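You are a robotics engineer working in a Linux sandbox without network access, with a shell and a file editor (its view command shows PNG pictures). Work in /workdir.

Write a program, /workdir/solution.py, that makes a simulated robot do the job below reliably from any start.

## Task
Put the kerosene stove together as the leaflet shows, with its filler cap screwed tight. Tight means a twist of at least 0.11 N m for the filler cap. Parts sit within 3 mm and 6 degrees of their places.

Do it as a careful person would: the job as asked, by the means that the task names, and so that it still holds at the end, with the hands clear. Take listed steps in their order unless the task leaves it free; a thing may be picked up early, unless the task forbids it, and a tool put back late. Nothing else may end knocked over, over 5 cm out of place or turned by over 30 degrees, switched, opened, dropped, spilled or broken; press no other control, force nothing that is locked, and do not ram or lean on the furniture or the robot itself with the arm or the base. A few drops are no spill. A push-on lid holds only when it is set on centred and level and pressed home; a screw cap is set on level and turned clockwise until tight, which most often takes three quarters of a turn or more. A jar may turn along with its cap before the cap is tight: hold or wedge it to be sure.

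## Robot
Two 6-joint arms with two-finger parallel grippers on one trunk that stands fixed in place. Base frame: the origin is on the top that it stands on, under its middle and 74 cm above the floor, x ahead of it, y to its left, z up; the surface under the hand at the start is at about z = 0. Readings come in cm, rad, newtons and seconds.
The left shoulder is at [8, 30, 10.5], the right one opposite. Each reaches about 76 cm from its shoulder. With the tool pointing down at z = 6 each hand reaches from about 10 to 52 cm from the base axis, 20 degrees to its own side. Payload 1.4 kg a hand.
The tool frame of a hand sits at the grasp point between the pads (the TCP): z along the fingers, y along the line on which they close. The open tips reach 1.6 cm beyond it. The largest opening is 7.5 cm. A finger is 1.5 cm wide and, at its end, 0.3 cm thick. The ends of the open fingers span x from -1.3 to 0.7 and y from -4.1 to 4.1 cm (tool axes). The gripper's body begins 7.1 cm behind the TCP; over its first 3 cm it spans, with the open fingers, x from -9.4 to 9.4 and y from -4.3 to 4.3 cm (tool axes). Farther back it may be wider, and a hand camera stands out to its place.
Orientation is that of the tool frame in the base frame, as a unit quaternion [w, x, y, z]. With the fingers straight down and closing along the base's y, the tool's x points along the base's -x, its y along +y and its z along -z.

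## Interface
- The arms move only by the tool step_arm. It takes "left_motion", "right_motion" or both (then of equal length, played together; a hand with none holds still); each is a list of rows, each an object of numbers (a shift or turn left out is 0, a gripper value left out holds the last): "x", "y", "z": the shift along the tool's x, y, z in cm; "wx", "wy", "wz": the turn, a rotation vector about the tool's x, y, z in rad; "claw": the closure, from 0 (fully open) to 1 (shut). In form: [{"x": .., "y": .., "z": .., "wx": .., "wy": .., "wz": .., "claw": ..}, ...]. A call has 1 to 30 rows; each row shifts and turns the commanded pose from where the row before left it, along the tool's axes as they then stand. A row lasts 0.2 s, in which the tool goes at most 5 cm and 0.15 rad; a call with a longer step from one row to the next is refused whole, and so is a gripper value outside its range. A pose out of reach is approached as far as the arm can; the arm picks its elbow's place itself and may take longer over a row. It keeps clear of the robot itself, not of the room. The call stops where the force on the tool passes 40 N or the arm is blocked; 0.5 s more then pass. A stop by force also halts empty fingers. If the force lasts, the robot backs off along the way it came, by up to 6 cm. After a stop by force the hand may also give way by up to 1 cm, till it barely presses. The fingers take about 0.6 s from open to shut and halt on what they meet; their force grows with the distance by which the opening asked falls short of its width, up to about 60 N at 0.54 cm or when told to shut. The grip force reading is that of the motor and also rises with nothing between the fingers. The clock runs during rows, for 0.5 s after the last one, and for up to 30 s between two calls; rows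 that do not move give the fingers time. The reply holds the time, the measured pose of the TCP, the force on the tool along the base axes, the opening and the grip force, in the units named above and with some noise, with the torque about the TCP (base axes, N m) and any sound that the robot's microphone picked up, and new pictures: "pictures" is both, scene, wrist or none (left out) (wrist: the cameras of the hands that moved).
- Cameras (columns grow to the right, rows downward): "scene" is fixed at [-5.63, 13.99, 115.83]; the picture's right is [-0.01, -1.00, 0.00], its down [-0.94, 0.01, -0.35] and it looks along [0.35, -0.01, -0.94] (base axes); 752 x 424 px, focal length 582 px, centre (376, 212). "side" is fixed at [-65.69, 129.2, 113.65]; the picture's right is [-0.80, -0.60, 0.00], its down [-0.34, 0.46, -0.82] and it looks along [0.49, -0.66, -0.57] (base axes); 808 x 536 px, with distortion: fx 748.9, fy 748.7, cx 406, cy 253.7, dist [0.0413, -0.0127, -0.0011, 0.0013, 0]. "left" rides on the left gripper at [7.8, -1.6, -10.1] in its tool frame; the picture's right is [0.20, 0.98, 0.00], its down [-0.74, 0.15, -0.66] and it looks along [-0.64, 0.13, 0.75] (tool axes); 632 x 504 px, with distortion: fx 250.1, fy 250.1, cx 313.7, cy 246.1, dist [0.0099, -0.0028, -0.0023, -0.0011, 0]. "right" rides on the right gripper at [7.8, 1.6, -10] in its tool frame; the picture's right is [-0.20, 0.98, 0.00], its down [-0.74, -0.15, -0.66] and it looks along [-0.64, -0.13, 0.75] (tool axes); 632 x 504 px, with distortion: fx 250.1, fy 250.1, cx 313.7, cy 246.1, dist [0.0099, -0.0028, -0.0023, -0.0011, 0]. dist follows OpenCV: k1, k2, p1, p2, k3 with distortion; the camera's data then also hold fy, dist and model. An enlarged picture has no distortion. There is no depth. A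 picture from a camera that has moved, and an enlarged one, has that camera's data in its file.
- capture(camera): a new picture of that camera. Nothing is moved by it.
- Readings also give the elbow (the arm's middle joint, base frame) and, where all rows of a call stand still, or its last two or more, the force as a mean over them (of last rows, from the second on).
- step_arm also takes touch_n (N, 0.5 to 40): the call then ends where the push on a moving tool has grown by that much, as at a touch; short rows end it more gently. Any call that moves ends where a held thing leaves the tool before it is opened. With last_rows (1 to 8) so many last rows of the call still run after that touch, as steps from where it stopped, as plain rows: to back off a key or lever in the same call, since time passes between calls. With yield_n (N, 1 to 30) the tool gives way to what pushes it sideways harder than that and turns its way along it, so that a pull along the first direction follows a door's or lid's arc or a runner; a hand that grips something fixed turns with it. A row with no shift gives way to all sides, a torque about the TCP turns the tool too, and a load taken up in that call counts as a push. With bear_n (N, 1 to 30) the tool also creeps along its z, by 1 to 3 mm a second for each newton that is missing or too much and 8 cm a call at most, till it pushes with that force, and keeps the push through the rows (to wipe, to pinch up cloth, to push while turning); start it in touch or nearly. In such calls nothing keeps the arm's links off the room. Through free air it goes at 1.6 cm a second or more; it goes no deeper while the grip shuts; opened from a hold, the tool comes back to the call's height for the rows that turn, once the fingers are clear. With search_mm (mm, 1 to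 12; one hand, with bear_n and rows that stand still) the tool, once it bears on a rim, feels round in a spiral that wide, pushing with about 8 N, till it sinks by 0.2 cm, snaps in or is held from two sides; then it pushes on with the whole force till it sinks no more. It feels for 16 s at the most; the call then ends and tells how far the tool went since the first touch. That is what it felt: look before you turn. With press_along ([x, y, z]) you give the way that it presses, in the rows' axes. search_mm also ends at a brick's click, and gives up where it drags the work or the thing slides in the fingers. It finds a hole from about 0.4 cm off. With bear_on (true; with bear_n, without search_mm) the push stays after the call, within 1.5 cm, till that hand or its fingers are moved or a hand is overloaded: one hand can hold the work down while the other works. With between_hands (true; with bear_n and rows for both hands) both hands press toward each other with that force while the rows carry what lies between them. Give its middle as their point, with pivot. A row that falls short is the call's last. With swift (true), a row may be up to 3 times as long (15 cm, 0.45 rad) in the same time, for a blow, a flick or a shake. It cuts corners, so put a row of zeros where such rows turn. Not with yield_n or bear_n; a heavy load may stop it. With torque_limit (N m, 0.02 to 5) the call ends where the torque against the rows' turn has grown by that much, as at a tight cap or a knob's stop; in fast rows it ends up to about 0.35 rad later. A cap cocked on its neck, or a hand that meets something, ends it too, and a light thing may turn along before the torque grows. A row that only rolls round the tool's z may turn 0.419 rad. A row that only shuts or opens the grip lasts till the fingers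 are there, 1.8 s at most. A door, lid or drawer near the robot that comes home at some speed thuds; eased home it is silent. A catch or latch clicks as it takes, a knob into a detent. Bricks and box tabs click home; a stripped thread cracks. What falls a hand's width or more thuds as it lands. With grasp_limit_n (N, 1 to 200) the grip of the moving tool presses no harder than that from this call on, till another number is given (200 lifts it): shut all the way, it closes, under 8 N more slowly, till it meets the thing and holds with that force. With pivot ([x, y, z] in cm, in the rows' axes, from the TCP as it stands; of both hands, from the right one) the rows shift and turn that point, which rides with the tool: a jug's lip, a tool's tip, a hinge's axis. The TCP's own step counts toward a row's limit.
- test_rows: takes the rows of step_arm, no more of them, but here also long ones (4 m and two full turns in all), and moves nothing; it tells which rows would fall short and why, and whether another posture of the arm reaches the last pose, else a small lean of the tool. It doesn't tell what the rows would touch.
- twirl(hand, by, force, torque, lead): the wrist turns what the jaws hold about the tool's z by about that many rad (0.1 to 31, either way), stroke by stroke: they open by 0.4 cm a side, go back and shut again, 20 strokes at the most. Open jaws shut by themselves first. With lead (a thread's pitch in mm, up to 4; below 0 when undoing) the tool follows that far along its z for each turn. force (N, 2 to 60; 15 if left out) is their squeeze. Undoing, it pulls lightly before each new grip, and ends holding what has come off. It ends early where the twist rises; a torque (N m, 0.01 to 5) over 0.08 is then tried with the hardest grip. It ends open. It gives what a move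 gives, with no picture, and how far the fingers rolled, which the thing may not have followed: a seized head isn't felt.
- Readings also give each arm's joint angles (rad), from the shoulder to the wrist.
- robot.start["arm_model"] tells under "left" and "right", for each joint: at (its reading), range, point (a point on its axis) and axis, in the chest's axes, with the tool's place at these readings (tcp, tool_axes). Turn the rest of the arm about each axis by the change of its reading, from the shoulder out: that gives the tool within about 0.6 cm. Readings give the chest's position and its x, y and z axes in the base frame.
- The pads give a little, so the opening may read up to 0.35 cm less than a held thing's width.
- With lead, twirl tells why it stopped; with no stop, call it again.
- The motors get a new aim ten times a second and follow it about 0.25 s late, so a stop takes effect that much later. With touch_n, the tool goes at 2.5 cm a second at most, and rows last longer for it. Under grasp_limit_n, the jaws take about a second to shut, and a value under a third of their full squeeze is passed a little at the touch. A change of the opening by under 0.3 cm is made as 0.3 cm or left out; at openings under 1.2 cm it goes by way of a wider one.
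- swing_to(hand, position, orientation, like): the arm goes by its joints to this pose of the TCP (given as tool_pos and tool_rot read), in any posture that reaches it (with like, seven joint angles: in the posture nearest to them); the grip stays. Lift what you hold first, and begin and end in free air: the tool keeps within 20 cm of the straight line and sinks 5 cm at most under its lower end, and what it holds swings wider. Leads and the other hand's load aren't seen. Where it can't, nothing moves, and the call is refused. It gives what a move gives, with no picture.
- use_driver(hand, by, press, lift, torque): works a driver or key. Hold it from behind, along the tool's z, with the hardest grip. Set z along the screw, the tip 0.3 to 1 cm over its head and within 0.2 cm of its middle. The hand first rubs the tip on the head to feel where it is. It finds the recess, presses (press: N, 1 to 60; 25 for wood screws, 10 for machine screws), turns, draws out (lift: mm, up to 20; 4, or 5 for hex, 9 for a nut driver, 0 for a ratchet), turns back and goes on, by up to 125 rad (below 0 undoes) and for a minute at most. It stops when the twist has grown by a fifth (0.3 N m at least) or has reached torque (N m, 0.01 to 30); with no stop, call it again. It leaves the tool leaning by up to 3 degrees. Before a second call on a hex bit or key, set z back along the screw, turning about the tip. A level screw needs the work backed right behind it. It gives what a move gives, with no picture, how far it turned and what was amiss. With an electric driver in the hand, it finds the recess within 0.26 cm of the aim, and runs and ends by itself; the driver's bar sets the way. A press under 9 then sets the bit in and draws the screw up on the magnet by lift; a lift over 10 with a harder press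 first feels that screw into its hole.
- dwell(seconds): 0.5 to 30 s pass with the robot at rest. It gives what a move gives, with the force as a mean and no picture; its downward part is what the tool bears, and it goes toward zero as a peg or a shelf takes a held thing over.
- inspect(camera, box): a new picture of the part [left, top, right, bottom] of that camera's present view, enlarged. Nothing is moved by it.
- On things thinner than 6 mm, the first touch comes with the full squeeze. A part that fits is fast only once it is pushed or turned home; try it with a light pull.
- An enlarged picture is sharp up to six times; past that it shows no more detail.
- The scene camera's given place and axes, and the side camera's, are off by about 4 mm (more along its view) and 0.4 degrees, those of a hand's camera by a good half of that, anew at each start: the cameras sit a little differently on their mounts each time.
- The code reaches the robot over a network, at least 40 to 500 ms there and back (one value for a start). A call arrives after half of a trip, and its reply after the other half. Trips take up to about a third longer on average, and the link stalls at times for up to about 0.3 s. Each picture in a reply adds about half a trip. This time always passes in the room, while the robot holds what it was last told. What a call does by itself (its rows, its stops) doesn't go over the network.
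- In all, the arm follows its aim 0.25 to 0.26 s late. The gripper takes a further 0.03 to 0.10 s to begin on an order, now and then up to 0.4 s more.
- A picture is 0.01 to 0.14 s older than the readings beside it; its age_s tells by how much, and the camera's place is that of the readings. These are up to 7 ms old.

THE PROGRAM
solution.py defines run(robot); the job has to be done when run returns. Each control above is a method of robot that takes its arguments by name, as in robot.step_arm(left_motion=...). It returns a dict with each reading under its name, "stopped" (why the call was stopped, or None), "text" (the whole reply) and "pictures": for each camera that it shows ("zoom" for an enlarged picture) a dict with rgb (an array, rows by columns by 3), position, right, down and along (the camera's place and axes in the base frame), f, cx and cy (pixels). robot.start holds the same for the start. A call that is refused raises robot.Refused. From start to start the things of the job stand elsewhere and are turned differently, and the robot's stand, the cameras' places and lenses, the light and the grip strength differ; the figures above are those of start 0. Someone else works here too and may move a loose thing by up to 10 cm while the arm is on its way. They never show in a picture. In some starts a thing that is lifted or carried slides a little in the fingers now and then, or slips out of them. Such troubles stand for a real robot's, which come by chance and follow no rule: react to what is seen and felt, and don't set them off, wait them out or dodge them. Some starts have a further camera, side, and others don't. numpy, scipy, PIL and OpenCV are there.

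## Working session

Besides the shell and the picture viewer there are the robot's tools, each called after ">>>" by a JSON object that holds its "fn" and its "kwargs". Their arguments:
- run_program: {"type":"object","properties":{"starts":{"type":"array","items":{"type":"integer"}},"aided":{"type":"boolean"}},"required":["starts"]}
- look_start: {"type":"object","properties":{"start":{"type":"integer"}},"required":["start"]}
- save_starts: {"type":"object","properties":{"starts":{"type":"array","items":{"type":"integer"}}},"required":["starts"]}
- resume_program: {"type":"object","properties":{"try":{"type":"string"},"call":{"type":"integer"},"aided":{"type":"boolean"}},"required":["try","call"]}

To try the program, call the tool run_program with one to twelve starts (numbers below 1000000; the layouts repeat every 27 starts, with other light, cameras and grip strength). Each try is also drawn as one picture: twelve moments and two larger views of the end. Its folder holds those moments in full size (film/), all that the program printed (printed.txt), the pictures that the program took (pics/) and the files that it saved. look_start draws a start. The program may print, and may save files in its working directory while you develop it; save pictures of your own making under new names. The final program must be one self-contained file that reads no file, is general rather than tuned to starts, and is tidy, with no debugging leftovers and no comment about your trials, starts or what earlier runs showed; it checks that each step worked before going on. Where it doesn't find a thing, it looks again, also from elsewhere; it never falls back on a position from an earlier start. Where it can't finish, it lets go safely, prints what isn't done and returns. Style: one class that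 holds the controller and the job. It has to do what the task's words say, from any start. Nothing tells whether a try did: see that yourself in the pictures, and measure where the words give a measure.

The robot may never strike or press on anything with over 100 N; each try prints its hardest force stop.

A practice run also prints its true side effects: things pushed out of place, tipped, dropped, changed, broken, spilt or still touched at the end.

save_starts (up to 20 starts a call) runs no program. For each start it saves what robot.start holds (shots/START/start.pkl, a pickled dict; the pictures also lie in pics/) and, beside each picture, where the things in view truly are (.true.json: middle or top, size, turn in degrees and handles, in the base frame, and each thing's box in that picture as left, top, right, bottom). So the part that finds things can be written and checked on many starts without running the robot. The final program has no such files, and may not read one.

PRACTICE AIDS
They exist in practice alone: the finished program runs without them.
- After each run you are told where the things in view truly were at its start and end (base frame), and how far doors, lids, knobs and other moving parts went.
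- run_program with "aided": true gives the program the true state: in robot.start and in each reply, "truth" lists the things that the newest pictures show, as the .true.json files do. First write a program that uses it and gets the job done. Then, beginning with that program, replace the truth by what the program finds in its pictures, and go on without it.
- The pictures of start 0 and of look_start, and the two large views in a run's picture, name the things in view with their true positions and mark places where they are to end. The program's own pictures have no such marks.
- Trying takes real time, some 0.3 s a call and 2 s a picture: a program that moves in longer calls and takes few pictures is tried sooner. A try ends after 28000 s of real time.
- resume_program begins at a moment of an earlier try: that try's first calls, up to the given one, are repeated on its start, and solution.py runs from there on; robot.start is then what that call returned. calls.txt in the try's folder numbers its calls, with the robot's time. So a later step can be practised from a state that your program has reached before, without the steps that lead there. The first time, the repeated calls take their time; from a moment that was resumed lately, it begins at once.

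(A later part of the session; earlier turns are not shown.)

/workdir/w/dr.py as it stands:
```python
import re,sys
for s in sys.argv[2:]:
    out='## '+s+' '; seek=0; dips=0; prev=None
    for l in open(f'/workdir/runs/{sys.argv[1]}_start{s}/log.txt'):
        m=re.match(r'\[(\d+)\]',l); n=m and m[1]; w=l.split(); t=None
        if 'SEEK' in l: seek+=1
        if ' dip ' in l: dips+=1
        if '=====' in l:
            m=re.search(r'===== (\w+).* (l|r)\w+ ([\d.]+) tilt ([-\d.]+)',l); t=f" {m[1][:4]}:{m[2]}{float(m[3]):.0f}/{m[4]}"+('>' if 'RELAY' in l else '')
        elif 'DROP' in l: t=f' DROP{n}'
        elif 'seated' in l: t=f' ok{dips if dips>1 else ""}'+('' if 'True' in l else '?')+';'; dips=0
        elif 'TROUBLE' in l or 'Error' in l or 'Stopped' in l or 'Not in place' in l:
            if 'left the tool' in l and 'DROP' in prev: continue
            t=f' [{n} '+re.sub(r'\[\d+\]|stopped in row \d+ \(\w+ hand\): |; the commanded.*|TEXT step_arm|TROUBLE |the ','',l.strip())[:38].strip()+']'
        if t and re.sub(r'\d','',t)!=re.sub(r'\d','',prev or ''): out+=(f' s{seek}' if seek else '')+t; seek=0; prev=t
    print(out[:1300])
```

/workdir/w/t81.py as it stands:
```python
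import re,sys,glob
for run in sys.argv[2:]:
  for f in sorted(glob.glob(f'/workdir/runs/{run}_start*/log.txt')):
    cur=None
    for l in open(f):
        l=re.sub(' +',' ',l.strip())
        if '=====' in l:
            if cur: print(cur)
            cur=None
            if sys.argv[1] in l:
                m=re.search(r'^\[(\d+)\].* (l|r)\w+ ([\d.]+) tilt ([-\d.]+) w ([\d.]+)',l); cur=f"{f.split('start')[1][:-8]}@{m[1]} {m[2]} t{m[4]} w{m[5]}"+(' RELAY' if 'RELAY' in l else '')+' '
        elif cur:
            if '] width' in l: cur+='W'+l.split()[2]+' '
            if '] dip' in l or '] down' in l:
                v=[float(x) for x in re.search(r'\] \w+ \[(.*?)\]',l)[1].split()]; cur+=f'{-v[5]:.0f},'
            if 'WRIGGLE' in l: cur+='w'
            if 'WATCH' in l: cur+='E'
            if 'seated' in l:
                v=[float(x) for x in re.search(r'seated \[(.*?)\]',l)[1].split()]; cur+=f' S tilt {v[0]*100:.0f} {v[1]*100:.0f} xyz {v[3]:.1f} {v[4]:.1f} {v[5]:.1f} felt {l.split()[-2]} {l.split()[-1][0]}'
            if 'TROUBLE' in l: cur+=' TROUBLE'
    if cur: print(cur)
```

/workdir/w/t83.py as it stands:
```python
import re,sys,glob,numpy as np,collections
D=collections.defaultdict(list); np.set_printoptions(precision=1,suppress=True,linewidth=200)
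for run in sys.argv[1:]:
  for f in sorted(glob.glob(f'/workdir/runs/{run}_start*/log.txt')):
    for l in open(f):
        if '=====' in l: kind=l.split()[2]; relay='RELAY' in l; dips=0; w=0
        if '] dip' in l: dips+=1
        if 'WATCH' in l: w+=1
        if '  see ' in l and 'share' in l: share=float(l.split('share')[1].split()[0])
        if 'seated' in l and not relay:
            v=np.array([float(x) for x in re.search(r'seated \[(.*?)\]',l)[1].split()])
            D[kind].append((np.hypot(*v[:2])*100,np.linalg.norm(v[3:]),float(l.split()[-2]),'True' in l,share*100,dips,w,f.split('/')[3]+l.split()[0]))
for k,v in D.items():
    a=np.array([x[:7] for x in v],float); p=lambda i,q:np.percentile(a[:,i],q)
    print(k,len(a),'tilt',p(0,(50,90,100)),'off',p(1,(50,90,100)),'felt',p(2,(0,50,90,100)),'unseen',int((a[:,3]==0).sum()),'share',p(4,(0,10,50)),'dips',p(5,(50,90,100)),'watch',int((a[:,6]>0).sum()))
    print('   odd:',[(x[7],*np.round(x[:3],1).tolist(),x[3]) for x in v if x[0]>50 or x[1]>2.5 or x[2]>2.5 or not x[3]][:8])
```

>>> {"fn": "run_program", "kwargs": {"starts": [66,67,68,69,70,71,72,80,81,88,89,91], "aided": true}}

```text
start 66: the program ran to its end; ended at 814 s after 512 calls; force stops 0; side effects: none; picture: runs/025_start66/film.png
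truly, at the start (base frame, cm): stove tank middle [35.0, 25.0, 5.2], turned -90.0 degrees; wick tube middle [16.9, -1.9, 4.0], turned -79.0 degrees; wick tube middle [17.6, -5.5, 4.0], turned -79.0 degrees; wick tube middle [18.2, -9.0, 4.0], turned -79.0 degrees; wick tube middle [18.9, -12.5, 4.0], turned -79.0 degrees; wick tube middle [21.2, -1.1, 4.0], turned -79.0 degrees; wick tube middle [21.9, -4.7, 4.0], turned -79.0 degrees; wick tube middle [22.5, -8.2, 4.0], turned -79.0 degrees; wick tube middle [23.2, -11.7, 4.0], turned -79.0 degrees; draught drum middle [39.2, 0.4, 3.9], turned -102.0 degrees; wide burner sleeve middle [47.6, -19.7, 4.9], turned 127.0 degrees; narrow burner sleeve middle [16.0, 25.3, 5.7], turned 121.0 degrees; flame spreader middle [53.5, 18.9, 1.5], turned -67.0 degrees; stove leg middle [24.4, 50.4, 8.3], turned -93.0 degrees; stove leg middle [24.2, 46.4, 8.3], turned -93.0 degrees; stove leg middle [24.0, 42.4, 8.3], turned -93.0 degrees
truly, at the end (base frame, cm): stove tank middle [35.0, 25.0, 5.2], turned -90.0 degrees; wick tube middle [36.6, 28.9, 9.4], turned 50.0 degrees; wick tube middle [38.9, 26.6, 9.4], turned 0.0 degrees; wick tube middle [38.9, 23.4, 9.4], turned -33.0 degrees; wick tube middle [33.3, 21.0, 9.4], turned -16.0 degrees; wick tube middle [36.6, 21.1, 9.4], turned -63.0 degrees; wick tube middle [31.0, 23.4, 9.4], turned -29.0 degrees; wick tube middle [33.3, 29.0, 9.4], turned 0.0 degrees; wick tube middle [31.0, 26.7, 9.4], turned -28.0 degrees; draught drum middle [35.0, 25.0, 12.7], turned -72.0 degrees; wide burner sleeve middle [35.0, 25.0, 13.7], turned -168.0 degrees; narrow burner sleeve middle [35.0, 25.0, 14.5], turned 121.0 degrees; flame spreader middle [35.0, 25.0, 20.8], turned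 -126.0 degrees; stove leg middle [30.0, 16.3, 13.7], turned -177.0 degrees; stove leg middle [30.0, 33.7, 13.7], turned -132.0 degrees; stove leg middle [45.0, 25.0, 13.7], turned 161.0 degrees

start 67: the program ran to its end; ended at 957 s after 607 calls; force stops 1, the hardest at 40 N; side effects: none; picture: runs/025_start67/film.png
truly, at the start (base frame, cm): stove tank middle [39.7, -4.7, 5.2], turned -4.0 degrees; wick tube middle [17.7, -32.5, 4.0], turned -92.0 degrees; wick tube middle [17.6, -36.1, 4.0], turned -92.0 degrees; wick tube middle [17.4, -39.7, 4.0], turned -92.0 degrees; wick tube middle [17.3, -43.3, 4.0], turned -92.0 degrees; wick tube middle [22.1, -32.6, 4.0], turned -92.0 degrees; wick tube middle [22.0, -36.2, 4.0], turned -92.0 degrees; wick tube middle [21.8, -39.8, 4.0], turned -92.0 degrees; wick tube middle [21.7, -43.4, 4.0], turned -92.0 degrees; draught drum middle [46.9, -32.5, 3.9], turned -86.0 degrees; wide burner sleeve middle [38.0, -52.7, 4.9], turned 46.0 degrees; narrow burner sleeve middle [23.5, -54.6, 5.7], turned -71.0 degrees; flame spreader middle [16.0, -12.7, 1.5], turned 145.0 degrees; stove leg middle [15.7, 18.3, 8.3], turned -62.0 degrees; stove leg middle [17.6, 14.8, 8.3], turned -62.0 degrees; stove leg middle [19.5, 11.2, 8.3], turned -62.0 degrees
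truly, at the end (base frame, cm): stove tank middle [39.6, -4.6, 5.2], turned -4.0 degrees; wick tube middle [35.5, -6.0, 9.4], turned -5.0 degrees; wick tube middle [35.8, -2.8, 9.4], turned 28.0 degrees; wick tube middle [40.9, -8.7, 9.4], turned 26.0 degrees; wick tube middle [37.7, -8.5, 9.4], turned -29.0 degrees; wick tube middle [43.6, -3.3, 9.4], turned -4.0 degrees; wick tube middle [41.5, -0.8, 9.4], turned 42.0 degrees; wick tube middle [38.2, -0.6, 9.4], turned 11.0 degrees; wick tube middle [43.4, -6.6, 9.4], turned -47.0 degrees; draught drum middle [39.7, -4.6, 12.7], turned -46.0 degrees; wide burner sleeve middle [39.6, -4.6, 13.7], turned 119.0 degrees; narrow burner sleeve middle [39.7, -4.5, 14.5], turned 29.0 degrees; flame spreader middle [39.6, -4.5, 20.8], turned 81.0 degrees; stove leg middle [30.6, -9.0, 13.7], turned -95.0 degrees; stove leg middle [47.9, -10.2, 13.7], turned -110.0 degrees; stove leg middle [40.3, 5.4, 13.7], turned -94.0 degrees

start 68: the program ran to its end; ended at 1375 s after 921 calls; force stops 0; side effects: none; picture: runs/025_start68/film.png
truly, at the start (base frame, cm): stove tank middle [32.3, 16.2, 5.2], turned -86.0 degrees; wick tube middle [16.1, -5.6, 4.0], turned -89.0 degrees; wick tube middle [16.1, -9.2, 4.0], turned -89.0 degrees; wick tube middle [16.2, -12.8, 4.0], turned -89.0 degrees; wick tube middle [16.2, -16.4, 4.0], turned -89.0 degrees; wick tube middle [20.5, -5.6, 4.0], turned -89.0 degrees; wick tube middle [20.5, -9.2, 4.0], turned -89.0 degrees; wick tube middle [20.6, -12.8, 4.0], turned -89.0 degrees; wick tube middle [20.6, -16.4, 4.0], turned -89.0 degrees; draught drum middle [47.7, -9.4, 3.9], turned -92.0 degrees; wide burner sleeve middle [31.3, -18.6, 4.9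], turned 87.0 degrees; narrow burner sleeve middle [34.6, -5.0, 5.7], turned 106.0 degrees; flame spreader middle [22.6, -35.2, 1.5], turned 78.0 degrees; stove leg middle [22.1, 48.9, 8.3], turned -93.0 degrees; stove leg middle [21.9, 44.9, 8.3], turned -93.0 degrees; stove leg middle [21.7, 40.9, 8.3], turned -93.0 degrees
truly, at the end (base frame, cm): stove tank middle [32.3, 16.3, 5.2], turned -86.0 degrees; wick tube middle [36.1, 18.2, 9.4], turned 20.0 degrees; wick tube middle [30.4, 20.0, 9.4], turned -25.0 degrees; wick tube middle [34.3, 12.4, 9.4], turned -57.0 degrees; wick tube middle [30.9, 12.2, 9.4], turned -39.0 degrees; wick tube middle [33.6, 20.4, 9.4], turned -40.0 degrees; wick tube middle [28.5, 14.4, 9.4], turned -54.0 degrees; wick tube middle [36.4, 14.9, 9.4], turned -23.0 degrees; wick tube middle [28.2, 17.6, 9.4], turned -40.0 degrees; draught drum middle [32.4, 16.2, 12.7], turned -73.0 degrees; wide burner sleeve middle [32.4, 16.2, 13.7], turned 126.0 degrees; narrow burner sleeve middle [32.4, 16.2, 14.5], turned 111.0 degrees; flame spreader middle [32.4, 16.2, 20.8], turned -157.0 degrees; stove leg middle [28.0, 7.2, 13.7], turned -20.0 degrees; stove leg middle [26.7, 24.5, 13.7], turned -144.0 degrees; drip ring middle [32.3, 16.3, 20.7], turned 155.0 degrees

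start 69: the program ran to its end; ended at 894 s after 589 calls; force stops 0; side effects: none; picture: runs/025_start69/film.png
truly, at the start (base frame, cm): stove tank middle [36.4, 6.1, 5.2], turned -94.0 degrees; wick tube middle [22.0, -21.2, 4.0], turned -89.0 degrees; wick tube middle [22.1, -24.8, 4.0], turned -89.0 degrees; wick tube middle [22.1, -28.4, 4.0], turned -89.0 degrees; wick tube middle [22.2, -32.0, 4.0], turned -89.0 degrees; wick tube middle [26.4, -21.1, 4.0], turned -89.0 degrees; wick tube middle [26.5, -24.7, 4.0], turned -89.0 degrees; wick tube middle [26.5, -28.3, 4.0], turned -89.0 degrees; wick tube middle [26.6, -31.9, 4.0], turned -89.0 degrees; draught drum middle [40.6, -20.7, 3.9], turned -174.0 degrees; wide burner sleeve middle [36.7, -43.6, 4.9], turned -90.0 degrees; narrow burner sleeve middle [13.8, -41.5, 5.7], turned -120.0 degrees; flame spreader middle [11.6, -9.2, 1.5], turned -105.0 degrees; stove leg middle [21.7, 33.6, 8.3], turned -107.0 degrees; stove leg middle [20.5, 29.8, 8.3], turned -107.0 degrees; stove leg middle [19.3, 25.9, 8.3], turned -107.0 degrees
truly, at the end (base frame, cm): stove tank middle [36.3, 6.1, 5.2], turned -94.0 degrees; wick tube middle [38.3, 9.9, 9.4], turned -21.0 degrees; wick tube middle [37.6, 2.0, 9.4], turned -113.0 degrees; wick tube middle [34.3, 2.2, 9.4], turned 8.0 degrees; wick tube middle [32.2, 4.7, 9.4], turned 27.0 degrees; wick tube middle [32.4, 8.0, 9.4], turned -19.0 degrees; wick tube middle [40.3, 7.4, 9.4], turned -36.0 degrees; wick tube middle [40.1, 4.2, 9.4], turned -4.0 degrees; wick tube middle [34.9, 10.1, 9.4], turned 40.0 degrees; draught drum middle [36.4, 6.2, 12.7], turned -149.0 degrees; wide burner sleeve middle [36.3, 6.2, 13.7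], turned -23.0 degrees; narrow burner sleeve middle [79.7, -61.0, 2.8], turned -23.0 degrees; flame spreader middle [11.6, -9.2, 1.5], turned -105.0 degrees; stove leg middle [21.7, 33.6, 8.3], turned -107.0 degrees; stove leg middle [20.5, 29.8, 8.3], turned -107.0 degrees; stove leg middle [19.3, 25.9, 8.3], turned -107.0 degrees

start 70: the program ran to its end; ended at 1105 s after 648 calls; force stops 0; side effects: none; picture: runs/025_start70/film.png
truly, at the start (base frame, cm): stove tank middle [35.0, 25.0, 5.2], turned -90.0 degrees; wick tube middle [10.9, 0.9, 4.0], turned -71.0 degrees; wick tube middle [12.1, -2.5, 4.0], turned -71.0 degrees; wick tube middle [13.3, -5.9, 4.0], turned -71.0 degrees; wick tube middle [14.4, -9.3, 4.0], turned -71.0 degrees; wick tube middle [15.1, 2.3, 4.0], turned -71.0 degrees; wick tube middle [16.2, -1.1, 4.0], turned -71.0 degrees; wick tube middle [17.4, -4.5, 4.0], turned -71.0 degrees; wick tube middle [18.6, -7.9, 4.0], turned -71.0 degrees; draught drum middle [41.5, 0.3, 3.9], turned -79.0 degrees; wide burner sleeve middle [48.1, -18.3, 4.9], turned -86.0 degrees; narrow burner sleeve middle [54.2, 17.5, 5.7], turned 135.0 degrees; flame spreader middle [15.5, 15.8, 1.5], turned 124.0 degrees; stove leg middle [15.2, 51.1, 8.3], turned -119.0 degrees; stove leg middle [13.3, 47.5, 8.3], turned -119.0 degrees; stove leg middle [11.4, 44.0, 8.3], turned -119.0 degrees
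truly, at the end (base frame, cm): stove tank middle [35.0, 25.0, 5.2], turned -90.0 degrees; wick tube middle [31.0, 23.4, 9.4], turned -29.0 degrees; wick tube middle [33.3, 28.9, 9.4], turned 0.0 degrees; wick tube middle [38.9, 26.6, 9.4], turned 1.0 degrees; wick tube middle [33.4, 21.0, 9.4], turned -16.0 degrees; wick tube middle [36.6, 21.0, 9.4], turned -63.0 degrees; wick tube middle [36.6, 28.9, 9.4], turned 48.0 degrees; wick tube middle [39.0, 23.3, 9.4], turned -31.0 degrees; wick tube middle [31.0, 26.7, 9.4], turned -14.0 degrees; draught drum middle [35.1, 25.0, 12.7], turned -48.0 degrees; wide burner sleeve middle [35.1, 25.0, 13.7], turned -38.0 degrees; narrow burner sleeve middle [35.0, 25.1, 14.5], turned 105.0 degrees; flame spreader middle [35.1, 25.0, 20.8], turned 109.0 degrees; stove leg middle [30.0, 33.6, 13.7], turned 178.0 degrees; stove leg middle [45.0, 25.0, 13.7], turned -175.0 degrees; stove leg middle [30.0, 16.3, 13.7], turned 136.0 degrees

start 71: the program ran to its end; ended at 1180 s after 605 calls; force stops 0; side effects: none; picture: runs/025_start71/film.png
truly, at the start (base frame, cm): stove tank middle [32.5, 16.5, 5.2], turned -89.0 degrees; wick tube middle [15.3, -8.6, 4.0], turned -84.0 degrees; wick tube middle [15.7, -12.2, 4.0], turned -84.0 degrees; wick tube middle [16.1, -15.8, 4.0], turned -84.0 degrees; wick tube middle [16.5, -19.4, 4.0], turned -84.0 degrees; wick tube middle [19.7, -8.2, 4.0], turned -84.0 degrees; wick tube middle [20.1, -11.8, 4.0], turned -84.0 degrees; wick tube middle [20.5, -15.3, 4.0], turned -84.0 degrees; wick tube middle [20.8, -18.9, 4.0], turned -84.0 degrees; draught drum middle [45.8, -13.2, 3.9], turned 68.0 degrees; wide burner sleeve middle [43.4, -38.3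, 4.9], turned 80.0 degrees; narrow burner sleeve middle [28.6, -6.9, 5.7], turned -83.0 degrees; flame spreader middle [24.3, -35.5, 1.5], turned -170.0 degrees; stove leg middle [20.0, 44.4, 8.3], turned -86.0 degrees; stove leg middle [20.2, 40.4, 8.3], turned -86.0 degrees; stove leg middle [20.5, 36.4, 8.3], turned -86.0 degrees
truly, at the end (base frame, cm): stove tank middle [32.6, 16.6, 5.2], turned -89.0 degrees; wick tube middle [28.5, 14.9, 9.4], turned -45.0 degrees; wick tube middle [30.8, 20.5, 9.4], turned -11.0 degrees; wick tube middle [34.3, 12.6, 9.4], turned -62.0 degrees; wick tube middle [30.9, 12.5, 9.4], turned -25.0 degrees; wick tube middle [36.5, 18.2, 9.4], turned 18.0 degrees; wick tube middle [36.5, 14.9, 9.4], turned -24.0 degrees; wick tube middle [34.1, 20.5, 9.4], turned -45.0 degrees; wick tube middle [28.5, 18.2, 9.4], turned -43.0 degrees; draught drum middle [32.6, 16.5, 12.7], turned 84.0 degrees; wide burner sleeve middle [32.5, 16.7, 13.7], turned 163.0 degrees; narrow burner sleeve middle [32.6, 16.6, 14.5], turned -52.0 degrees; flame spreader middle [32.7, 16.5, 20.8], turned -156.0 degrees; stove leg middle [42.6, 16.7, 13.7], turned -151.0 degrees; stove leg middle [27.6, 7.8, 13.7], turned -164.0 degrees; drip ring middle [32.5, 16.5, 20.7], turned -89.0 degrees

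start 72: the program ran to its end; ended at 941 s after 516 calls; force stops 0; side effects: none; picture: runs/025_start72/film.png
truly, at the start (base frame, cm): stove tank middle [32.5, -23.4, 5.2], turned -81.0 degrees; wick tube middle [12.5, -48.1, 4.0], turned -89.0 degrees; wick tube middle [12.6, -51.6, 4.0], turned -89.0 degrees; wick tube middle [12.6, -55.2, 4.0], turned -89.0 degrees; wick tube middle [12.7, -58.8, 4.0], turned -89.0 degrees; wick tube middle [16.9, -48.0, 4.0], turned -89.0 degrees; wick tube middle [17.0, -51.6, 4.0], turned -89.0 degrees; wick tube middle [17.0, -55.2, 4.0], turned -89.0 degrees; wick tube middle [17.1, -58.8, 4.0], turned -89.0 degrees; draught drum middle [48.9, -49.4, 3.9], turned -86.0 degrees; wide burner sleeve middle [38.8, -74.7, 4.9], turned -64.0 degrees; narrow burner sleeve middle [23.9, -44.2, 5.7], turned -76.0 degrees; flame spreader middle [17.7, -67.8, 1.5], turned -59.0 degrees; stove leg middle [11.3, -1.8, 8.3], turned -84.0 degrees; stove leg middle [11.7, -5.7, 8.3], turned -84.0 degrees; stove leg middle [12.2, -9.7, 8.3], turned -84.0 degrees
truly, at the end (base frame, cm): stove tank middle [32.5, -23.4, 5.2], turned -81.0 degrees; wick tube middle [34.8, -27.0, 9.4], turned -24.0 degrees; wick tube middle [36.6, -24.4, 9.4], turned -10.0 degrees; wick tube middle [28.3, -22.4, 9.4], turned 28.0 degrees; wick tube middle [30.2, -19.8, 9.4], turned 9.0 degrees; wick tube middle [31.5, -27.5, 9.4], turned -20.0 degrees; wick tube middle [33.5, -19.3, 9.4], turned 42.0 degrees; wick tube middle [36.1, -21.2, 9.4], turned 11.0 degrees; wick tube middle [28.9, -25.7, 9.4], turned 9.0 degrees; draught drum middle [32.5, -23.4, 12.7], turned -48.0 degrees; wide burner sleeve middle [32.6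, -23.4, 13.7], turned 1.0 degrees; narrow burner sleeve middle [32.6, -23.4, 14.5], turned -8.0 degrees; flame spreader middle [32.7, -23.4, 20.8], turned 22.0 degrees; stove leg middle [42.4, -21.8, 13.7], turned 139.0 degrees; stove leg middle [28.9, -32.7, 13.7], turned -159.0 degrees; stove leg middle [26.2, -15.6, 13.7], turned -141.0 degrees

start 80: the program ran to its end; ended at 1001 s after 502 calls; force stops 0; side effects: none; picture: runs/025_start80/film.png
truly, at the start (base frame, cm): stove tank middle [36.5, 15.4, 5.2], turned -92.0 degrees; wick tube middle [26.1, -6.5, 4.0], turned -98.0 degrees; wick tube middle [25.6, -10.0, 4.0], turned -98.0 degrees; wick tube middle [25.1, -13.6, 4.0], turned -98.0 degrees; wick tube middle [24.6, -17.2, 4.0], turned -98.0 degrees; wick tube middle [30.5, -7.1, 4.0], turned -98.0 degrees; wick tube middle [30.0, -10.6, 4.0], turned -98.0 degrees; wick tube middle [29.5, -14.2, 4.0], turned -98.0 degrees; wick tube middle [29.0, -17.8, 4.0], turned -98.0 degrees; draught drum middle [43.5, -8.9, 3.9], turned 3.0 degrees; wide burner sleeve middle [47.6, -30.2, 4.9], turned 142.0 degrees; narrow burner sleeve middle [15.4, 4.1, 5.7], turned -49.0 degrees; flame spreader middle [10.1, -14.8, 1.5], turned -174.0 degrees; stove leg middle [19.6, 46.7, 8.3], turned -79.0 degrees; stove leg middle [20.4, 42.7, 8.3], turned -79.0 degrees; stove leg middle [21.1, 38.8, 8.3], turned -79.0 degrees
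truly, at the end (base frame, cm): stove tank middle [36.5, 15.4, 5.2], turned -92.0 degrees; wick tube middle [32.4, 13.8, 9.4], turned -65.0 degrees; wick tube middle [34.9, 19.4, 9.4], turned -13.0 degrees; wick tube middle [37.9, 11.4, 9.4], turned -79.0 degrees; wick tube middle [34.7, 11.5, 9.4], turned -62.0 degrees; wick tube middle [40.4, 13.6, 9.4], turned -61.0 degrees; wick tube middle [38.2, 19.3, 9.4], turned -46.0 degrees; wick tube middle [40.5, 16.9, 9.4], turned 1.0 degrees; wick tube middle [32.5, 17.1, 9.4], turned -63.0 degrees; draught drum middle [36.5, 15.2, 12.7], turned 16.0 degrees; wide burner sleeve middle [36.5, 15.4, 13.7], turned -157.0 degrees; narrow burner sleeve middle [36.5, 15.4, 14.5], turned -7.0 degrees; flame spreader middle [36.6, 15.4, 20.8], turned -101.0 degrees; stove leg middle [31.7, 24.2, 13.7], turned -152.0 degrees; stove leg middle [46.5, 15.1, 13.7], turned -155.0 degrees; stove leg middle [31.2, 6.9, 13.7], turned 163.0 degrees

start 81: the program ran to its end; ended at 919 s after 508 calls; force stops 0; side effects: none; picture: runs/025_start81/film.png
truly, at the start (base frame, cm): stove tank middle [35.1, 16.1, 5.2], turned -97.0 degrees; wick tube middle [28.8, -7.3, 4.0], turned -88.0 degrees; wick tube middle [28.9, -10.9, 4.0], turned -88.0 degrees; wick tube middle [29.1, -14.5, 4.0], turned -88.0 degrees; wick tube middle [29.2, -18.1, 4.0], turned -88.0 degrees; wick tube middle [33.2, -7.1, 4.0], turned -88.0 degrees; wick tube middle [33.3, -10.7, 4.0], turned -88.0 degrees; wick tube middle [33.4, -14.3, 4.0], turned -88.0 degrees; wick tube middle [33.6, -17.9, 4.0], turned -88.0 degrees; draught drum middle [47.6, -9.3, 3.9], turned -84.0 degrees; wide burner sleeve middle [41.6, -31.3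, 4.9], turned 95.0 degrees; narrow burner sleeve middle [8.7, 6.6, 5.7], turned 82.0 degrees; flame spreader middle [11.9, -5.7, 1.5], turned 69.0 degrees; stove leg middle [18.1, 44.5, 8.3], turned -66.0 degrees; stove leg middle [19.7, 40.8, 8.3], turned -66.0 degrees; stove leg middle [21.4, 37.2, 8.3], turned -66.0 degrees
truly, at the end (base frame, cm): stove tank middle [35.1, 16.1, 5.2], turned -97.0 degrees; wick tube middle [38.7, 14.0, 9.4], turned -69.0 degrees; wick tube middle [36.2, 12.0, 9.4], turned -86.0 degrees; wick tube middle [37.2, 19.9, 9.4], turned -51.0 degrees; wick tube middle [32.9, 12.4, 9.4], turned -68.0 degrees; wick tube middle [30.9, 15.0, 9.4], turned -69.0 degrees; wick tube middle [33.9, 20.2, 9.4], turned -34.0 degrees; wick tube middle [39.2, 17.2, 9.4], turned -6.0 degrees; wick tube middle [31.3, 18.2, 9.4], turned -52.0 degrees; draught drum middle [35.2, 16.0, 12.7], turned -61.0 degrees; wide burner sleeve middle [35.2, 16.2, 13.7], turned 150.0 degrees; narrow burner sleeve middle [35.1, 16.0, 14.5], turned 119.0 degrees; flame spreader middle [35.1, 16.0, 20.8], turned 120.0 degrees; stove leg middle [45.0, 14.9, 13.7], turned -126.0 degrees; stove leg middle [29.0, 8.1, 13.7], turned -98.0 degrees; stove leg middle [31.2, 25.3, 13.7], turned -130.0 degrees

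start 88: the program ran to its end; ended at 1037 s after 570 calls; force stops 0; side effects: none; picture: runs/025_start88/film.png
truly, at the start (base frame, cm): stove tank middle [36.4, -22.8, 5.2], turned -89.0 degrees; wick tube middle [21.4, -52.9, 4.0], turned -88.0 degrees; wick tube middle [21.5, -56.5, 4.0], turned -88.0 degrees; wick tube middle [21.6, -60.1, 4.0], turned -88.0 degrees; wick tube middle [21.7, -63.7, 4.0], turned -88.0 degrees; wick tube middle [25.8, -52.8, 4.0], turned -88.0 degrees; wick tube middle [25.9, -56.4, 4.0], turned -88.0 degrees; wick tube middle [26.0, -60.0, 4.0], turned -88.0 degrees; wick tube middle [26.1, -63.6, 4.0], turned -88.0 degrees; draught drum middle [40.4, -54.1, 3.9], turned 17.0 degrees; wide burner sleeve middle [41.7, -73.9, 4.9], turned -79.0 degrees; narrow burner sleeve middle [16.4, -30.4, 5.7], turned 40.0 degrees; flame spreader middle [4.5, -47.7, 1.5], turned -95.0 degrees; stove leg middle [20.6, 6.5, 8.3], turned -99.0 degrees; stove leg middle [19.9, 2.5, 8.3], turned -99.0 degrees; stove leg middle [19.3, -1.4, 8.3], turned -99.0 degrees
truly, at the end (base frame, cm): stove tank middle [36.4, -22.8, 5.2], turned -89.0 degrees; wick tube middle [32.3, -21.3, 9.4], turned 1.0 degrees; wick tube middle [37.9, -18.8, 9.4], turned 50.0 degrees; wick tube middle [32.4, -24.6, 9.4], turned -13.0 degrees; wick tube middle [34.8, -26.8, 9.4], turned -12.0 degrees; wick tube middle [40.3, -24.4, 9.4], turned -30.0 degrees; wick tube middle [40.2, -21.1, 9.4], turned 1.0 degrees; wick tube middle [38.1, -26.7, 9.4], turned -62.0 degrees; wick tube middle [34.6, -18.9, 9.4], turned -13.0 degrees; draught drum middle [36.4, -22.9, 12.7], turned 63.0 degrees; wide burner sleeve middle [36.4,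 -22.9, 13.7], turned -14.0 degrees; narrow burner sleeve middle [36.5, -22.8, 14.5], turned 26.0 degrees; flame spreader middle [36.5, -22.8, 20.8], turned -18.0 degrees; stove leg middle [31.1, -14.3, 13.7], turned -166.0 degrees; stove leg middle [31.6, -31.6, 13.7], turned -163.0 degrees; stove leg middle [46.4, -22.6, 13.7], turned -101.0 degrees

start 89: the program ran to its end; ended at 886 s after 525 calls; force stops 0; side effects: none; picture: runs/025_start89/film.png
truly, at the start (base frame, cm): stove tank middle [34.0, 20.4, 5.2], turned -94.0 degrees; wick tube middle [10.1, -1.1, 4.0], turned -80.0 degrees; wick tube middle [10.7, -4.6, 4.0], turned -80.0 degrees; wick tube middle [11.4, -8.2, 4.0], turned -80.0 degrees; wick tube middle [12.0, -11.7, 4.0], turned -80.0 degrees; wick tube middle [14.4, -0.3, 4.0], turned -80.0 degrees; wick tube middle [15.0, -3.9, 4.0], turned -80.0 degrees; wick tube middle [15.7, -7.4, 4.0], turned -80.0 degrees; wick tube middle [16.3, -10.9, 4.0], turned -80.0 degrees; draught drum middle [35.2, -7.9, 3.9], turned -70.0 degrees; wide burner sleeve middle [38.3, -29.1, 4.9], turned 139.0 degrees; narrow burner sleeve middle [9.4, 12.1, 5.7], turned -81.0 degrees; flame spreader middle [15.2, 21.3, 1.5], turned -87.0 degrees; stove leg middle [16.8, 45.8, 8.3], turned -74.0 degrees; stove leg middle [18.0, 42.0, 8.3], turned -74.0 degrees; stove leg middle [19.1, 38.2, 8.3], turned -74.0 degrees
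truly, at the end (base frame, cm): stove tank middle [34.0, 20.5, 5.2], turned -94.0 degrees; wick tube middle [32.5, 24.5, 9.4], turned -4.0 degrees; wick tube middle [29.9, 19.1, 9.4], turned -51.0 degrees; wick tube middle [35.3, 16.4, 9.4], turned -65.0 degrees; wick tube middle [32.0, 16.6, 9.4], turned -19.0 degrees; wick tube middle [35.9, 24.4, 9.4], turned -37.0 degrees; wick tube middle [38.0, 21.8, 9.4], turned 27.0 degrees; wick tube middle [37.8, 18.6, 9.4], turned -19.0 degrees; wick tube middle [30.1, 22.4, 9.4], turned -19.0 degrees; draught drum middle [34.1, 20.4, 12.7], turned -45.0 degrees; wide burner sleeve middle [34.0, 20.4, 13.7], turned -132.0 degrees; narrow burner sleeve middle [34.0, 20.4, 14.5], turned -56.0 degrees; flame spreader middle [34.1, 20.3, 20.8], turned -136.0 degrees; stove leg middle [29.6, 29.5, 13.7], turned -138.0 degrees; stove leg middle [44.0, 19.7, 13.7], turned -170.0 degrees; stove leg middle [28.4, 12.2, 13.7], turned -138.0 degrees

start 91: the program ran to its end; ended at 1069 s after 620 calls; force stops 0; side effects: none; picture: runs/025_start91/film.png
truly, at the start (base frame, cm): stove tank middle [34.1, -14.0, 5.2], turned -88.0 degrees; wick tube middle [17.2, -38.8, 4.0], turned -126.0 degrees; wick tube middle [15.1, -41.7, 4.0], turned -126.0 degrees; wick tube middle [13.0, -44.6, 4.0], turned -126.0 degrees; wick tube middle [10.9, -47.5, 4.0], turned -126.0 degrees; wick tube middle [20.8, -41.4, 4.0], turned -126.0 degrees; wick tube middle [18.7, -44.3, 4.0], turned -126.0 degrees; wick tube middle [16.5, -47.2, 4.0], turned -126.0 degrees; wick tube middle [14.4, -50.1, 4.0], turned -126.0 degrees; draught drum middle [38.5, -43.0, 3.9], turned 152.0 degrees; wide burner sleeve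 middle [34.5, -65.6, 4.9], turned -11.0 degrees; narrow burner sleeve middle [53.0, -24.4, 5.7], turned -123.0 degrees; flame spreader middle [18.5, -61.6, 1.5], turned -152.0 degrees; stove leg middle [22.8, 19.2, 8.3], turned -94.0 degrees; stove leg middle [22.5, 15.2, 8.3], turned -94.0 degrees; stove leg middle [22.3, 11.2, 8.3], turned -94.0 degrees
truly, at the end (base frame, cm): stove tank middle [34.1, -13.9, 5.2], turned -89.0 degrees; wick tube middle [30.0, -12.4, 9.4], turned 3.0 degrees; wick tube middle [38.0, -15.5, 9.4], turned -29.0 degrees; wick tube middle [32.6, -17.9, 9.4], turned -13.0 degrees; wick tube middle [38.0, -12.2, 9.4], turned -118.0 degrees; wick tube middle [35.8, -17.8, 9.4], turned 19.0 degrees; wick tube middle [30.1, -15.7, 9.4], turned -14.0 degrees; wick tube middle [35.6, -9.9, 9.4], turned 20.0 degrees; draught drum middle [34.0, -13.9, 12.7], turned -165.0 degrees; wide burner sleeve middle [34.1, -13.9, 13.7], turned 50.0 degrees; narrow burner sleeve middle [34.1, -13.9, 14.5], turned -107.0 degrees; flame spreader middle [34.1, -13.9, 20.8], turned -60.0 degrees; stove leg middle [29.3, -22.7, 13.7], turned -145.0 degrees; stove leg middle [44.1, -13.6, 13.7], turned -70.0 degrees; stove leg middle [28.9, -5.4, 13.7], turned -102.0 degrees; drip ring middle [34.1, -14.0, 20.7], turned -89.0 degrees
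```

```bash
cd /workdir/w && python3 dr.py 025 66 67 68 69 70 71 72 80 81 88 89 91 | sed -E 's/ wick:[lr][0-9]+\/[-0-9.]+ ok;//g' | cut -c1-1500
```

```text
## 66  cap:l4/0.15 ok; drum:l2/0.5 ok2; wide:l4/0.85 ok2; narr:l6/0.65 ok; spre:l3/0.5 ok; leg:l3/0.65 ok; leg:l3/0.5 ok; leg:l2/0.5 ok; plat:l4/0.5 [386 plate is not where it was] plat:l5/0.85 ok3; supp:l5/0.65 ok2; supp:l4/0.85 ok2; supp:l3/0.65 ok2;
## 67  cap:r5/0.3 [43 force on tool passed its limit at 40] cap:r11/0.3> ok; cap:r4/0.15 ok; drum:r3/0.65 ok2; wide:r3/0.65 ok2; narr:r3/0.85 ok; spre:r3/0.65 ok; leg:r3/0.65 [385 a place is out of right arm's reach] leg:l4/0.65 ok2; leg:l4/0.65 ok2; leg:r4/0.65 ok2; plat:l13/0.2> ok; plat:l5/0.85 ok; supp:l3/0.65 ok2; supp:l6/0.85 ok2; supp:r14/0.65> ok; supp:r6/0.65 ok2;
## 68  cap:l5/0 ok; drum:l3/0.65 ok2; wide:l3/0.85 ok2; narr:l3/0.85 ok2; spre:r4/0.85 ok; leg:l3/0.5 [336 leg is not where it was] s3 leg:l3/0.5 [363 leg is held upside down] [376 there is no way to take leg to its pl] s2 leg:l4/0.65 ok; leg:l4/1.2 [565 leg does not go in] leg:l2/1.2 [603 leg is held upside down] leg:l12/1.2> ok18; s3 leg:l3/0.5 ok; leg:r4/1.55 ok2; plat:l4/0.5 ok; supp:l3/0.65 ok3; supp:l5/0.65 ok3; [763 there is no way to take support to it] s4 [None Stopped, as support could not be put i] [None Not in place: support]
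## 69  cap:l4/0 [33 cap is not where it was] cap:l5/0.15 ok5; drum:r3/0.65 ok2; wide:r3/0.85 ok2; narr:r9/0.2> [342 held thing left tool] s1 narr:r10/-0.8> [368 fingers missed narrow sleeve] s1 narr:r11/1.55> [386 narrow sleeve is not where it was] s5 narr:r10/1.2> [412 narrow sleeve is not where it was] s1 narr:r10/-0.8> [430 narrow sleeve is not where it was] s1 narr:r11/1.55> [448 narrow sleeve is not where it was] s3 narr:r11/1.85> [470 narrow sleeve is not where it was] s2 narr:r11/1.85> [501 fingers missed narrow sleeve] s1 narr:r3/0.85 [520 narrow sleeve is not where it was] s4 narr:r12/-1.0> [545 narrow sleeve is not where it was] s1 narr:r12/-1.85> [574 fingers missed narrow sleeve] [None Stopped, as narrow sleeve could not be] [None Not in place: narrow sleeve, spreader,]
## 70  cap:l5/0.15 ok3; drum:l2/0.5 ok2; wide:l3/0.85 ok2; narr:l3/0.85 ok; spre:l2/0.5 ok; leg:l3/0.5 ok; leg:l5/0.5 ok5; leg:l2/0.5 ok; plat:l4/0.65 ok; supp:l4/0.85 [530 support does not go in] supp:l1/0.85 ok19?; [569 support does not sit in its place] supp:l4/0.65 [585 support is not where it was] s21 [None Stopped, as support is nowhere to be s] [None Not in place: support, support, suppor]
## 71  cap:l5/0 ok; drum:l3/0.65 ok2; wide:r4/0.85 ok4; narr:l3/0.85 ok; spre:r4/0.85 ok2; leg:l4/0.65 ok; leg:l3/0.5 ok; leg:l2/0.5 ok; plat:l4/0.5 ok; supp:l3/0.65 [420 held thing left tool] supp:l4/0.65 ok2; supp:l5/0.65 [465 held thing left tool] supp:l5/0.75 ok2; supp:l23/-1.25> ok; supp:r13/-0.8> ok3; supp:l5/0.65 ok2;
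## 72  cap:r6/0.3 ok; drum:r2/0.5 ok2; wide:r3/0.85 ok2; narr:r2/0.65 ok; spre:r2/0.65 ok; leg:r3/0.65 ok; leg:r2/0.5 ok; leg:r2/0.5 ok; plat:r4/0.65 [373 held thing left tool] plat:r5/0.85 ok; supp:r5/0.65 ok2; supp:r3/0.65 ok2; supp:r6/0.95 ok4;
## 80  cap:l4/0 ok; drum:l3/0.65 ok2; wide:r4/0.85 ok2; narr:l3/0.65 ok; spre:l3/0.65 ok; leg:l3/0.65 ok; leg:l3/0.5 ok; leg:l2/0.5 ok; plat:l4/0.5 ok; supp:l3/0.65 ok2; supp:l3/0.65 ok2; supp:r17/0.85> ok; supp:l5/0.65 ok2;
## 81  cap:l6/0.3 ok; drum:l3/0.85 ok2; wide:r4/0.85 ok2; narr:l3/0.65 ok; spre:l2/0.65 ok; leg:l3/0.5 ok; leg:l5/0.5 ok; leg:l3/0.5 ok; plat:l4/0.65 ok; supp:l3/0.75 ok2; supp:l5/0.65 ok2; supp:l5/0.65 ok6;
## 88  cap:r4/0.15 ok; drum:r2/0.5 ok2; wide:r3/0.85 ok2; narr:r9/0.2> ok; narr:r2/0.65 ok; spre:r2/0.5 ok; leg:r3/0.85 ok; leg:r3/0.5 ok; leg:r2/0.65 ok; plat:r12/0.35> ok; plat:r4/0.5 ok; supp:r5/0.65 ok2; supp:r6/0.95 ok2; supp:r8/0.65 ok10;
## 89  s1 cap:l4/0 ok; drum:l2/0.5 ok2; wide:r9/0.2> ok; wide:l3/0.65 ok2; narr:l3/0.65 ok; spre:l3/0.5 ok; leg:l3/0.35 ok; leg:l5/0.5 ok; leg:l2/0.5 ok; plat:l4/0.5 [409 plate is not where it was] plat:l5/0.85 ok; supp:l3/0.65 ok2; supp:l3/0.65 ok2; supp:l5/0.65 ok2;
## 91  cap:r5/0.15 ok; drum:r2/0.5 ok2; wide:r3/0.65 ok2; narr:r3/0.85 ok2; spre:r2/0.65 ok; leg:r3/0.65 ok; leg:r4/0.65 [355 leg slid through fingers] s2 leg:r4/0.65 ok; leg:r3/0.85 ok; plat:l5/0.65 ok; supp:r4/0.65 ok2; supp:l6/0.75 [484 held thing left tool] supp:r10/0.75 ok4; supp:l23/1.35> ok; supp:l13/0.85> ok; supp:r5/0.65 ok2;
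```

```bash
cd /workdir/w && python3 t81.py support 025 | cut -c1-220 | head -60; python3 t83.py 025 | head -30
```

```text
66@433 l t0.65 w1.12 W1.13 E-0,-1, S tilt -3 -1 xyz -0.2 0.1 0.2 felt -0.85 T
66@459 l t0.85 w1.12 W1.13 E1,0, S tilt 22 -1 xyz -0.0 -0.3 0.1 felt 0.21 T
66@485 l t0.65 w1.12 W1.13 E0,-0, S tilt -8 -9 xyz -0.1 0.1 0.6 felt -0.33 T
67@505 l t0.65 w1.12 W1.15 E-2,-6, S tilt -4 -21 xyz -0.3 -0.0 0.7 felt -5.55 T
67@526 l t0.85 w4.3 W4.32 E0,-2, S tilt -1 1 xyz 0.5 0.1 0.1 felt -1.62 T
67@556 r t0.65 w1.12 RELAY W1.13 1, S tilt -0 -0 xyz 2.0 -1.5 0.1 felt 1.27 T
67@579 r t0.65 w4.3 W4.32 E0,1, S tilt -11 -3 xyz 0.7 0.1 0.6 felt 0.52 T
68@710 l t0.65 w1.12 W1.14 E7,w0,-0, S tilt -10 1 xyz -0.1 -0.0 0.2 felt -0.4 T
68@735 l t0.65 w4.3 W4.32 E7,w0,0, S tilt -30 8 xyz 0.0 0.5 0.5 felt 0.08 T TROUBLE TROUBLE TROUBLE TROUBLE TROUBLE TROUBLE TROUBLE TROUBLE TROUBLE TROUBLE TROUBLE TROUBLE TROUBLE
70@433 l t0.85 w1.12 W1.14 E7,w6,E6,w6,E8,w8,7,w6,E7,w6,7,w6,8,w8,7,w7, TROUBLE
70@543 l t0.85 w1.12 E5,w4,3, S tilt 0 -0 xyz -0.0 -0.0 0.0 felt 2.53 F S tilt 0 -0 xyz -0.0 -0.0 -0.0 felt 2.53 F S tilt 0 -0 xyz 0.0 -0.0 0.0 felt 2.53 F TROUBLE
70@583 l t0.65 w1.12  TROUBLE
71@413 l t0.65 w1.12 W1.13  TROUBLE
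71@435 l t0.65 w1.12 W1.13 E-0,-2, S tilt 2 -1 xyz -0.1 0.3 0.0 felt -2.29 T
71@457 l t0.65 w4.3 W4.33  TROUBLE
71@480 l t0.75 w1.12 W1.13 E1,-4, S tilt 9 -6 xyz -0.2 0.3 -0.2 felt -3.87 T
71@502 l t-1.25 w4.3 RELAY W4.3 3, S tilt -0 -8 xyz -0.9 0.1 -3.9 felt 3.04 T
71@523 r t-0.8 w4.3 RELAY W4.3 6,6,E2, S tilt -0 0 xyz 0.1 0.5 0.1 felt 1.74 T
71@573 l t0.65 w4.3 W4.33 E1,0, S tilt 13 -5 xyz -0.4 -0.1 0.7 felt 0.11 T
72@409 r t0.65 w4.3 W4.32 E1,0, S tilt -16 -5 xyz -0.4 0.2 0.6 felt 0.14 T
72@437 r t0.65 w1.12 W1.13 E1,0, S tilt -1 -1 xyz -0.1 0.3 0.6 felt 0.44 T
72@466 r t0.95 w4.3 W4.32 E8,w5,E1,0, S tilt -16 5 xyz -0.3 -0.1 0.2 felt 0.2 T
80@396 l t0.65 w1.12 W1.14 E1,-2, S tilt -0 -3 xyz -0.2 -0.1 -0.1 felt -1.64 T
80@420 l t0.65 w1.12 W1.14 E-1,-4, S tilt -10 -18 xyz -0.2 0.1 0.8 felt -3.84 T
80@448 r t0.85 w1.12 RELAY W1.14 1, S tilt -1 0 xyz 0.4 -0.3 0.0 felt 1.45 T
80@469 l t0.65 w4.3 W4.32 E-0,-1, S tilt -21 2 xyz 0.1 0.2 0.4 felt -1.13 T
81@404 l t0.75 w1.12 W1.12 E-0,-1, S tilt 0 -3 xyz -0.2 0.5 0.0 felt -1.06 T
81@426 l t0.65 w4.3 W4.34 E0,-0, S tilt 18 -4 xyz 0.1 -0.1 0.2 felt -0.4 T
81@454 l t0.65 w1.12 W1.12 E7,w7,E7,w6,E0,0, S tilt -2 12 xyz 0.2 0.0 0.5 felt 0.03 T
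88@422 r t0.65 w4.3 W4.29 E0,-2, S tilt -17 -2 xyz -0.1 0.3 0.6 felt -1.67 T
88@454 r t0.95 w4.3 W4.35 E0,0, S tilt -13 -0 xyz -0.4 0.3 0.1 felt 0.29 T
88@484 r t0.65 w1.12 W1.09 E6,w6,E6,w6,E7,w7,7,w6,E1,-1, S tilt -10 15 xyz 0.2 -0.0 0.4 felt -1.19 T
89@444 l t0.65 w1.12 W1.12 E1,0, S tilt -0 0 xyz -0.1 0.3 0.2 felt 0.13 T
89@467 l t0.65 w1.12 W1.12 E1,1, S tilt -3 -10 xyz -0.1 -0.4 0.5 felt 1.24 T
89@492 l t0.65 w4.3 W4.31 E-1,-0, S tilt 24 -9 xyz -0.4 -0.2 0.5 felt -0.09 T
91@445 r t0.65 w1.12 W1.12 E1,-1, S tilt 6 -4 xyz -0.3 -0.5 -0.1 felt -0.89 T
91@473 l t0.75 w4.3 W4.32  TROUBLE
91@499 r t0.75 w1.12 W1.12 E7,w7,E0,0, S tilt -14 -9 xyz -0.2 -0.1 0.5 felt 0.3 T
91@543 l t1.35 w4.3 RELAY W4.32 0, S tilt 0 -7 xyz 1.1 -0.0 0.3 felt 0.05 T
91@564 l t0.85 w4.3 RELAY W4.32 0, S tilt 1 0 xyz -0.0 -4.3 0.0 felt 0.46 T
91@589 r t0.65 w4.3 W4.32 E0,0, S tilt 21 -8 xyz -0.2 -0.2 0.7 felt 0.23 T
cap 12 tilt [29.2 33.5 35.5] off [0.9 1.  1. ] felt [-1.2 -0.5  0.2  0.4] unseen 0 share [83.  83.3 89. ] dips [1.  2.8 5. ] watch 1
   odd: []
wick 96 tilt [ 5.4 11.9 38.3] off [0.3 0.6 1.7] felt [-0.5  0.5  0.9  1.7] unseen 0 share [43.  48.5 57.5] dips [1. 1. 1.] watch 0
   odd: []
drum 12 tilt [5.6 8.  8.5] off [1.1 1.2 1.6] felt [-0.1  1.1  1.6  2. ] unseen 0 share [54. 66. 69.] dips [2. 2. 2.] watch 3
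   odd: []
wide 12 tilt [2.8 5.7 7.6] off [0.8 1.  1.1] felt [-0.3  1.1  1.5  2.2] unseen 0 share [75. 79. 81.] dips [2. 2. 4.] watch 1
   odd: []
narrow 11 tilt [4.5 7.2 8.5] off [0.7 0.9 1. ] felt [-0.1  0.6  1.   1.1] unseen 0 share [65. 80. 82.] dips [1. 2. 2.] watch 0
   odd: []
spreader 11 tilt [3.2 5.1 6. ] off [0.4 0.7 0.8] felt [-0.6  0.1  0.6  0.8] unseen 0 share [74. 77. 78.] dips [1. 1. 2.] watch 0
   odd: []
leg 33 tilt [ 8.9 16.3 19.4] off [0.6 1.2 1.4] felt [-1.2  0.1  0.6  1.1] unseen 0 share [65.  70.2 79. ] dips [1.  1.8 5. ] watch 3
   odd: []
plate 11 tilt [3.6 6.3 6.4] off [0.8 1.2 1.2] felt [-1.9 -0.9 -0.4  0.4] unseen 0 share [63. 65. 77.] dips [1. 1. 3.] watch 1
   odd: []
support 32 tilt [12.1 22.  31. ] off [0.5 0.8 0.9] felt [-5.5 -0.   1.2  2.5] unseen 3 share [29.  55.1 63.5] dips [ 2.   3.9 10. ] watch 32
   odd: [('025_start70[564]', 0.0, 0.0, 2.5, False), ('025_start70[566]', 0.0, 0.0, 2.5, False), ('025_start70[568]', 0.0, 0.0, 2.5, False)]
```

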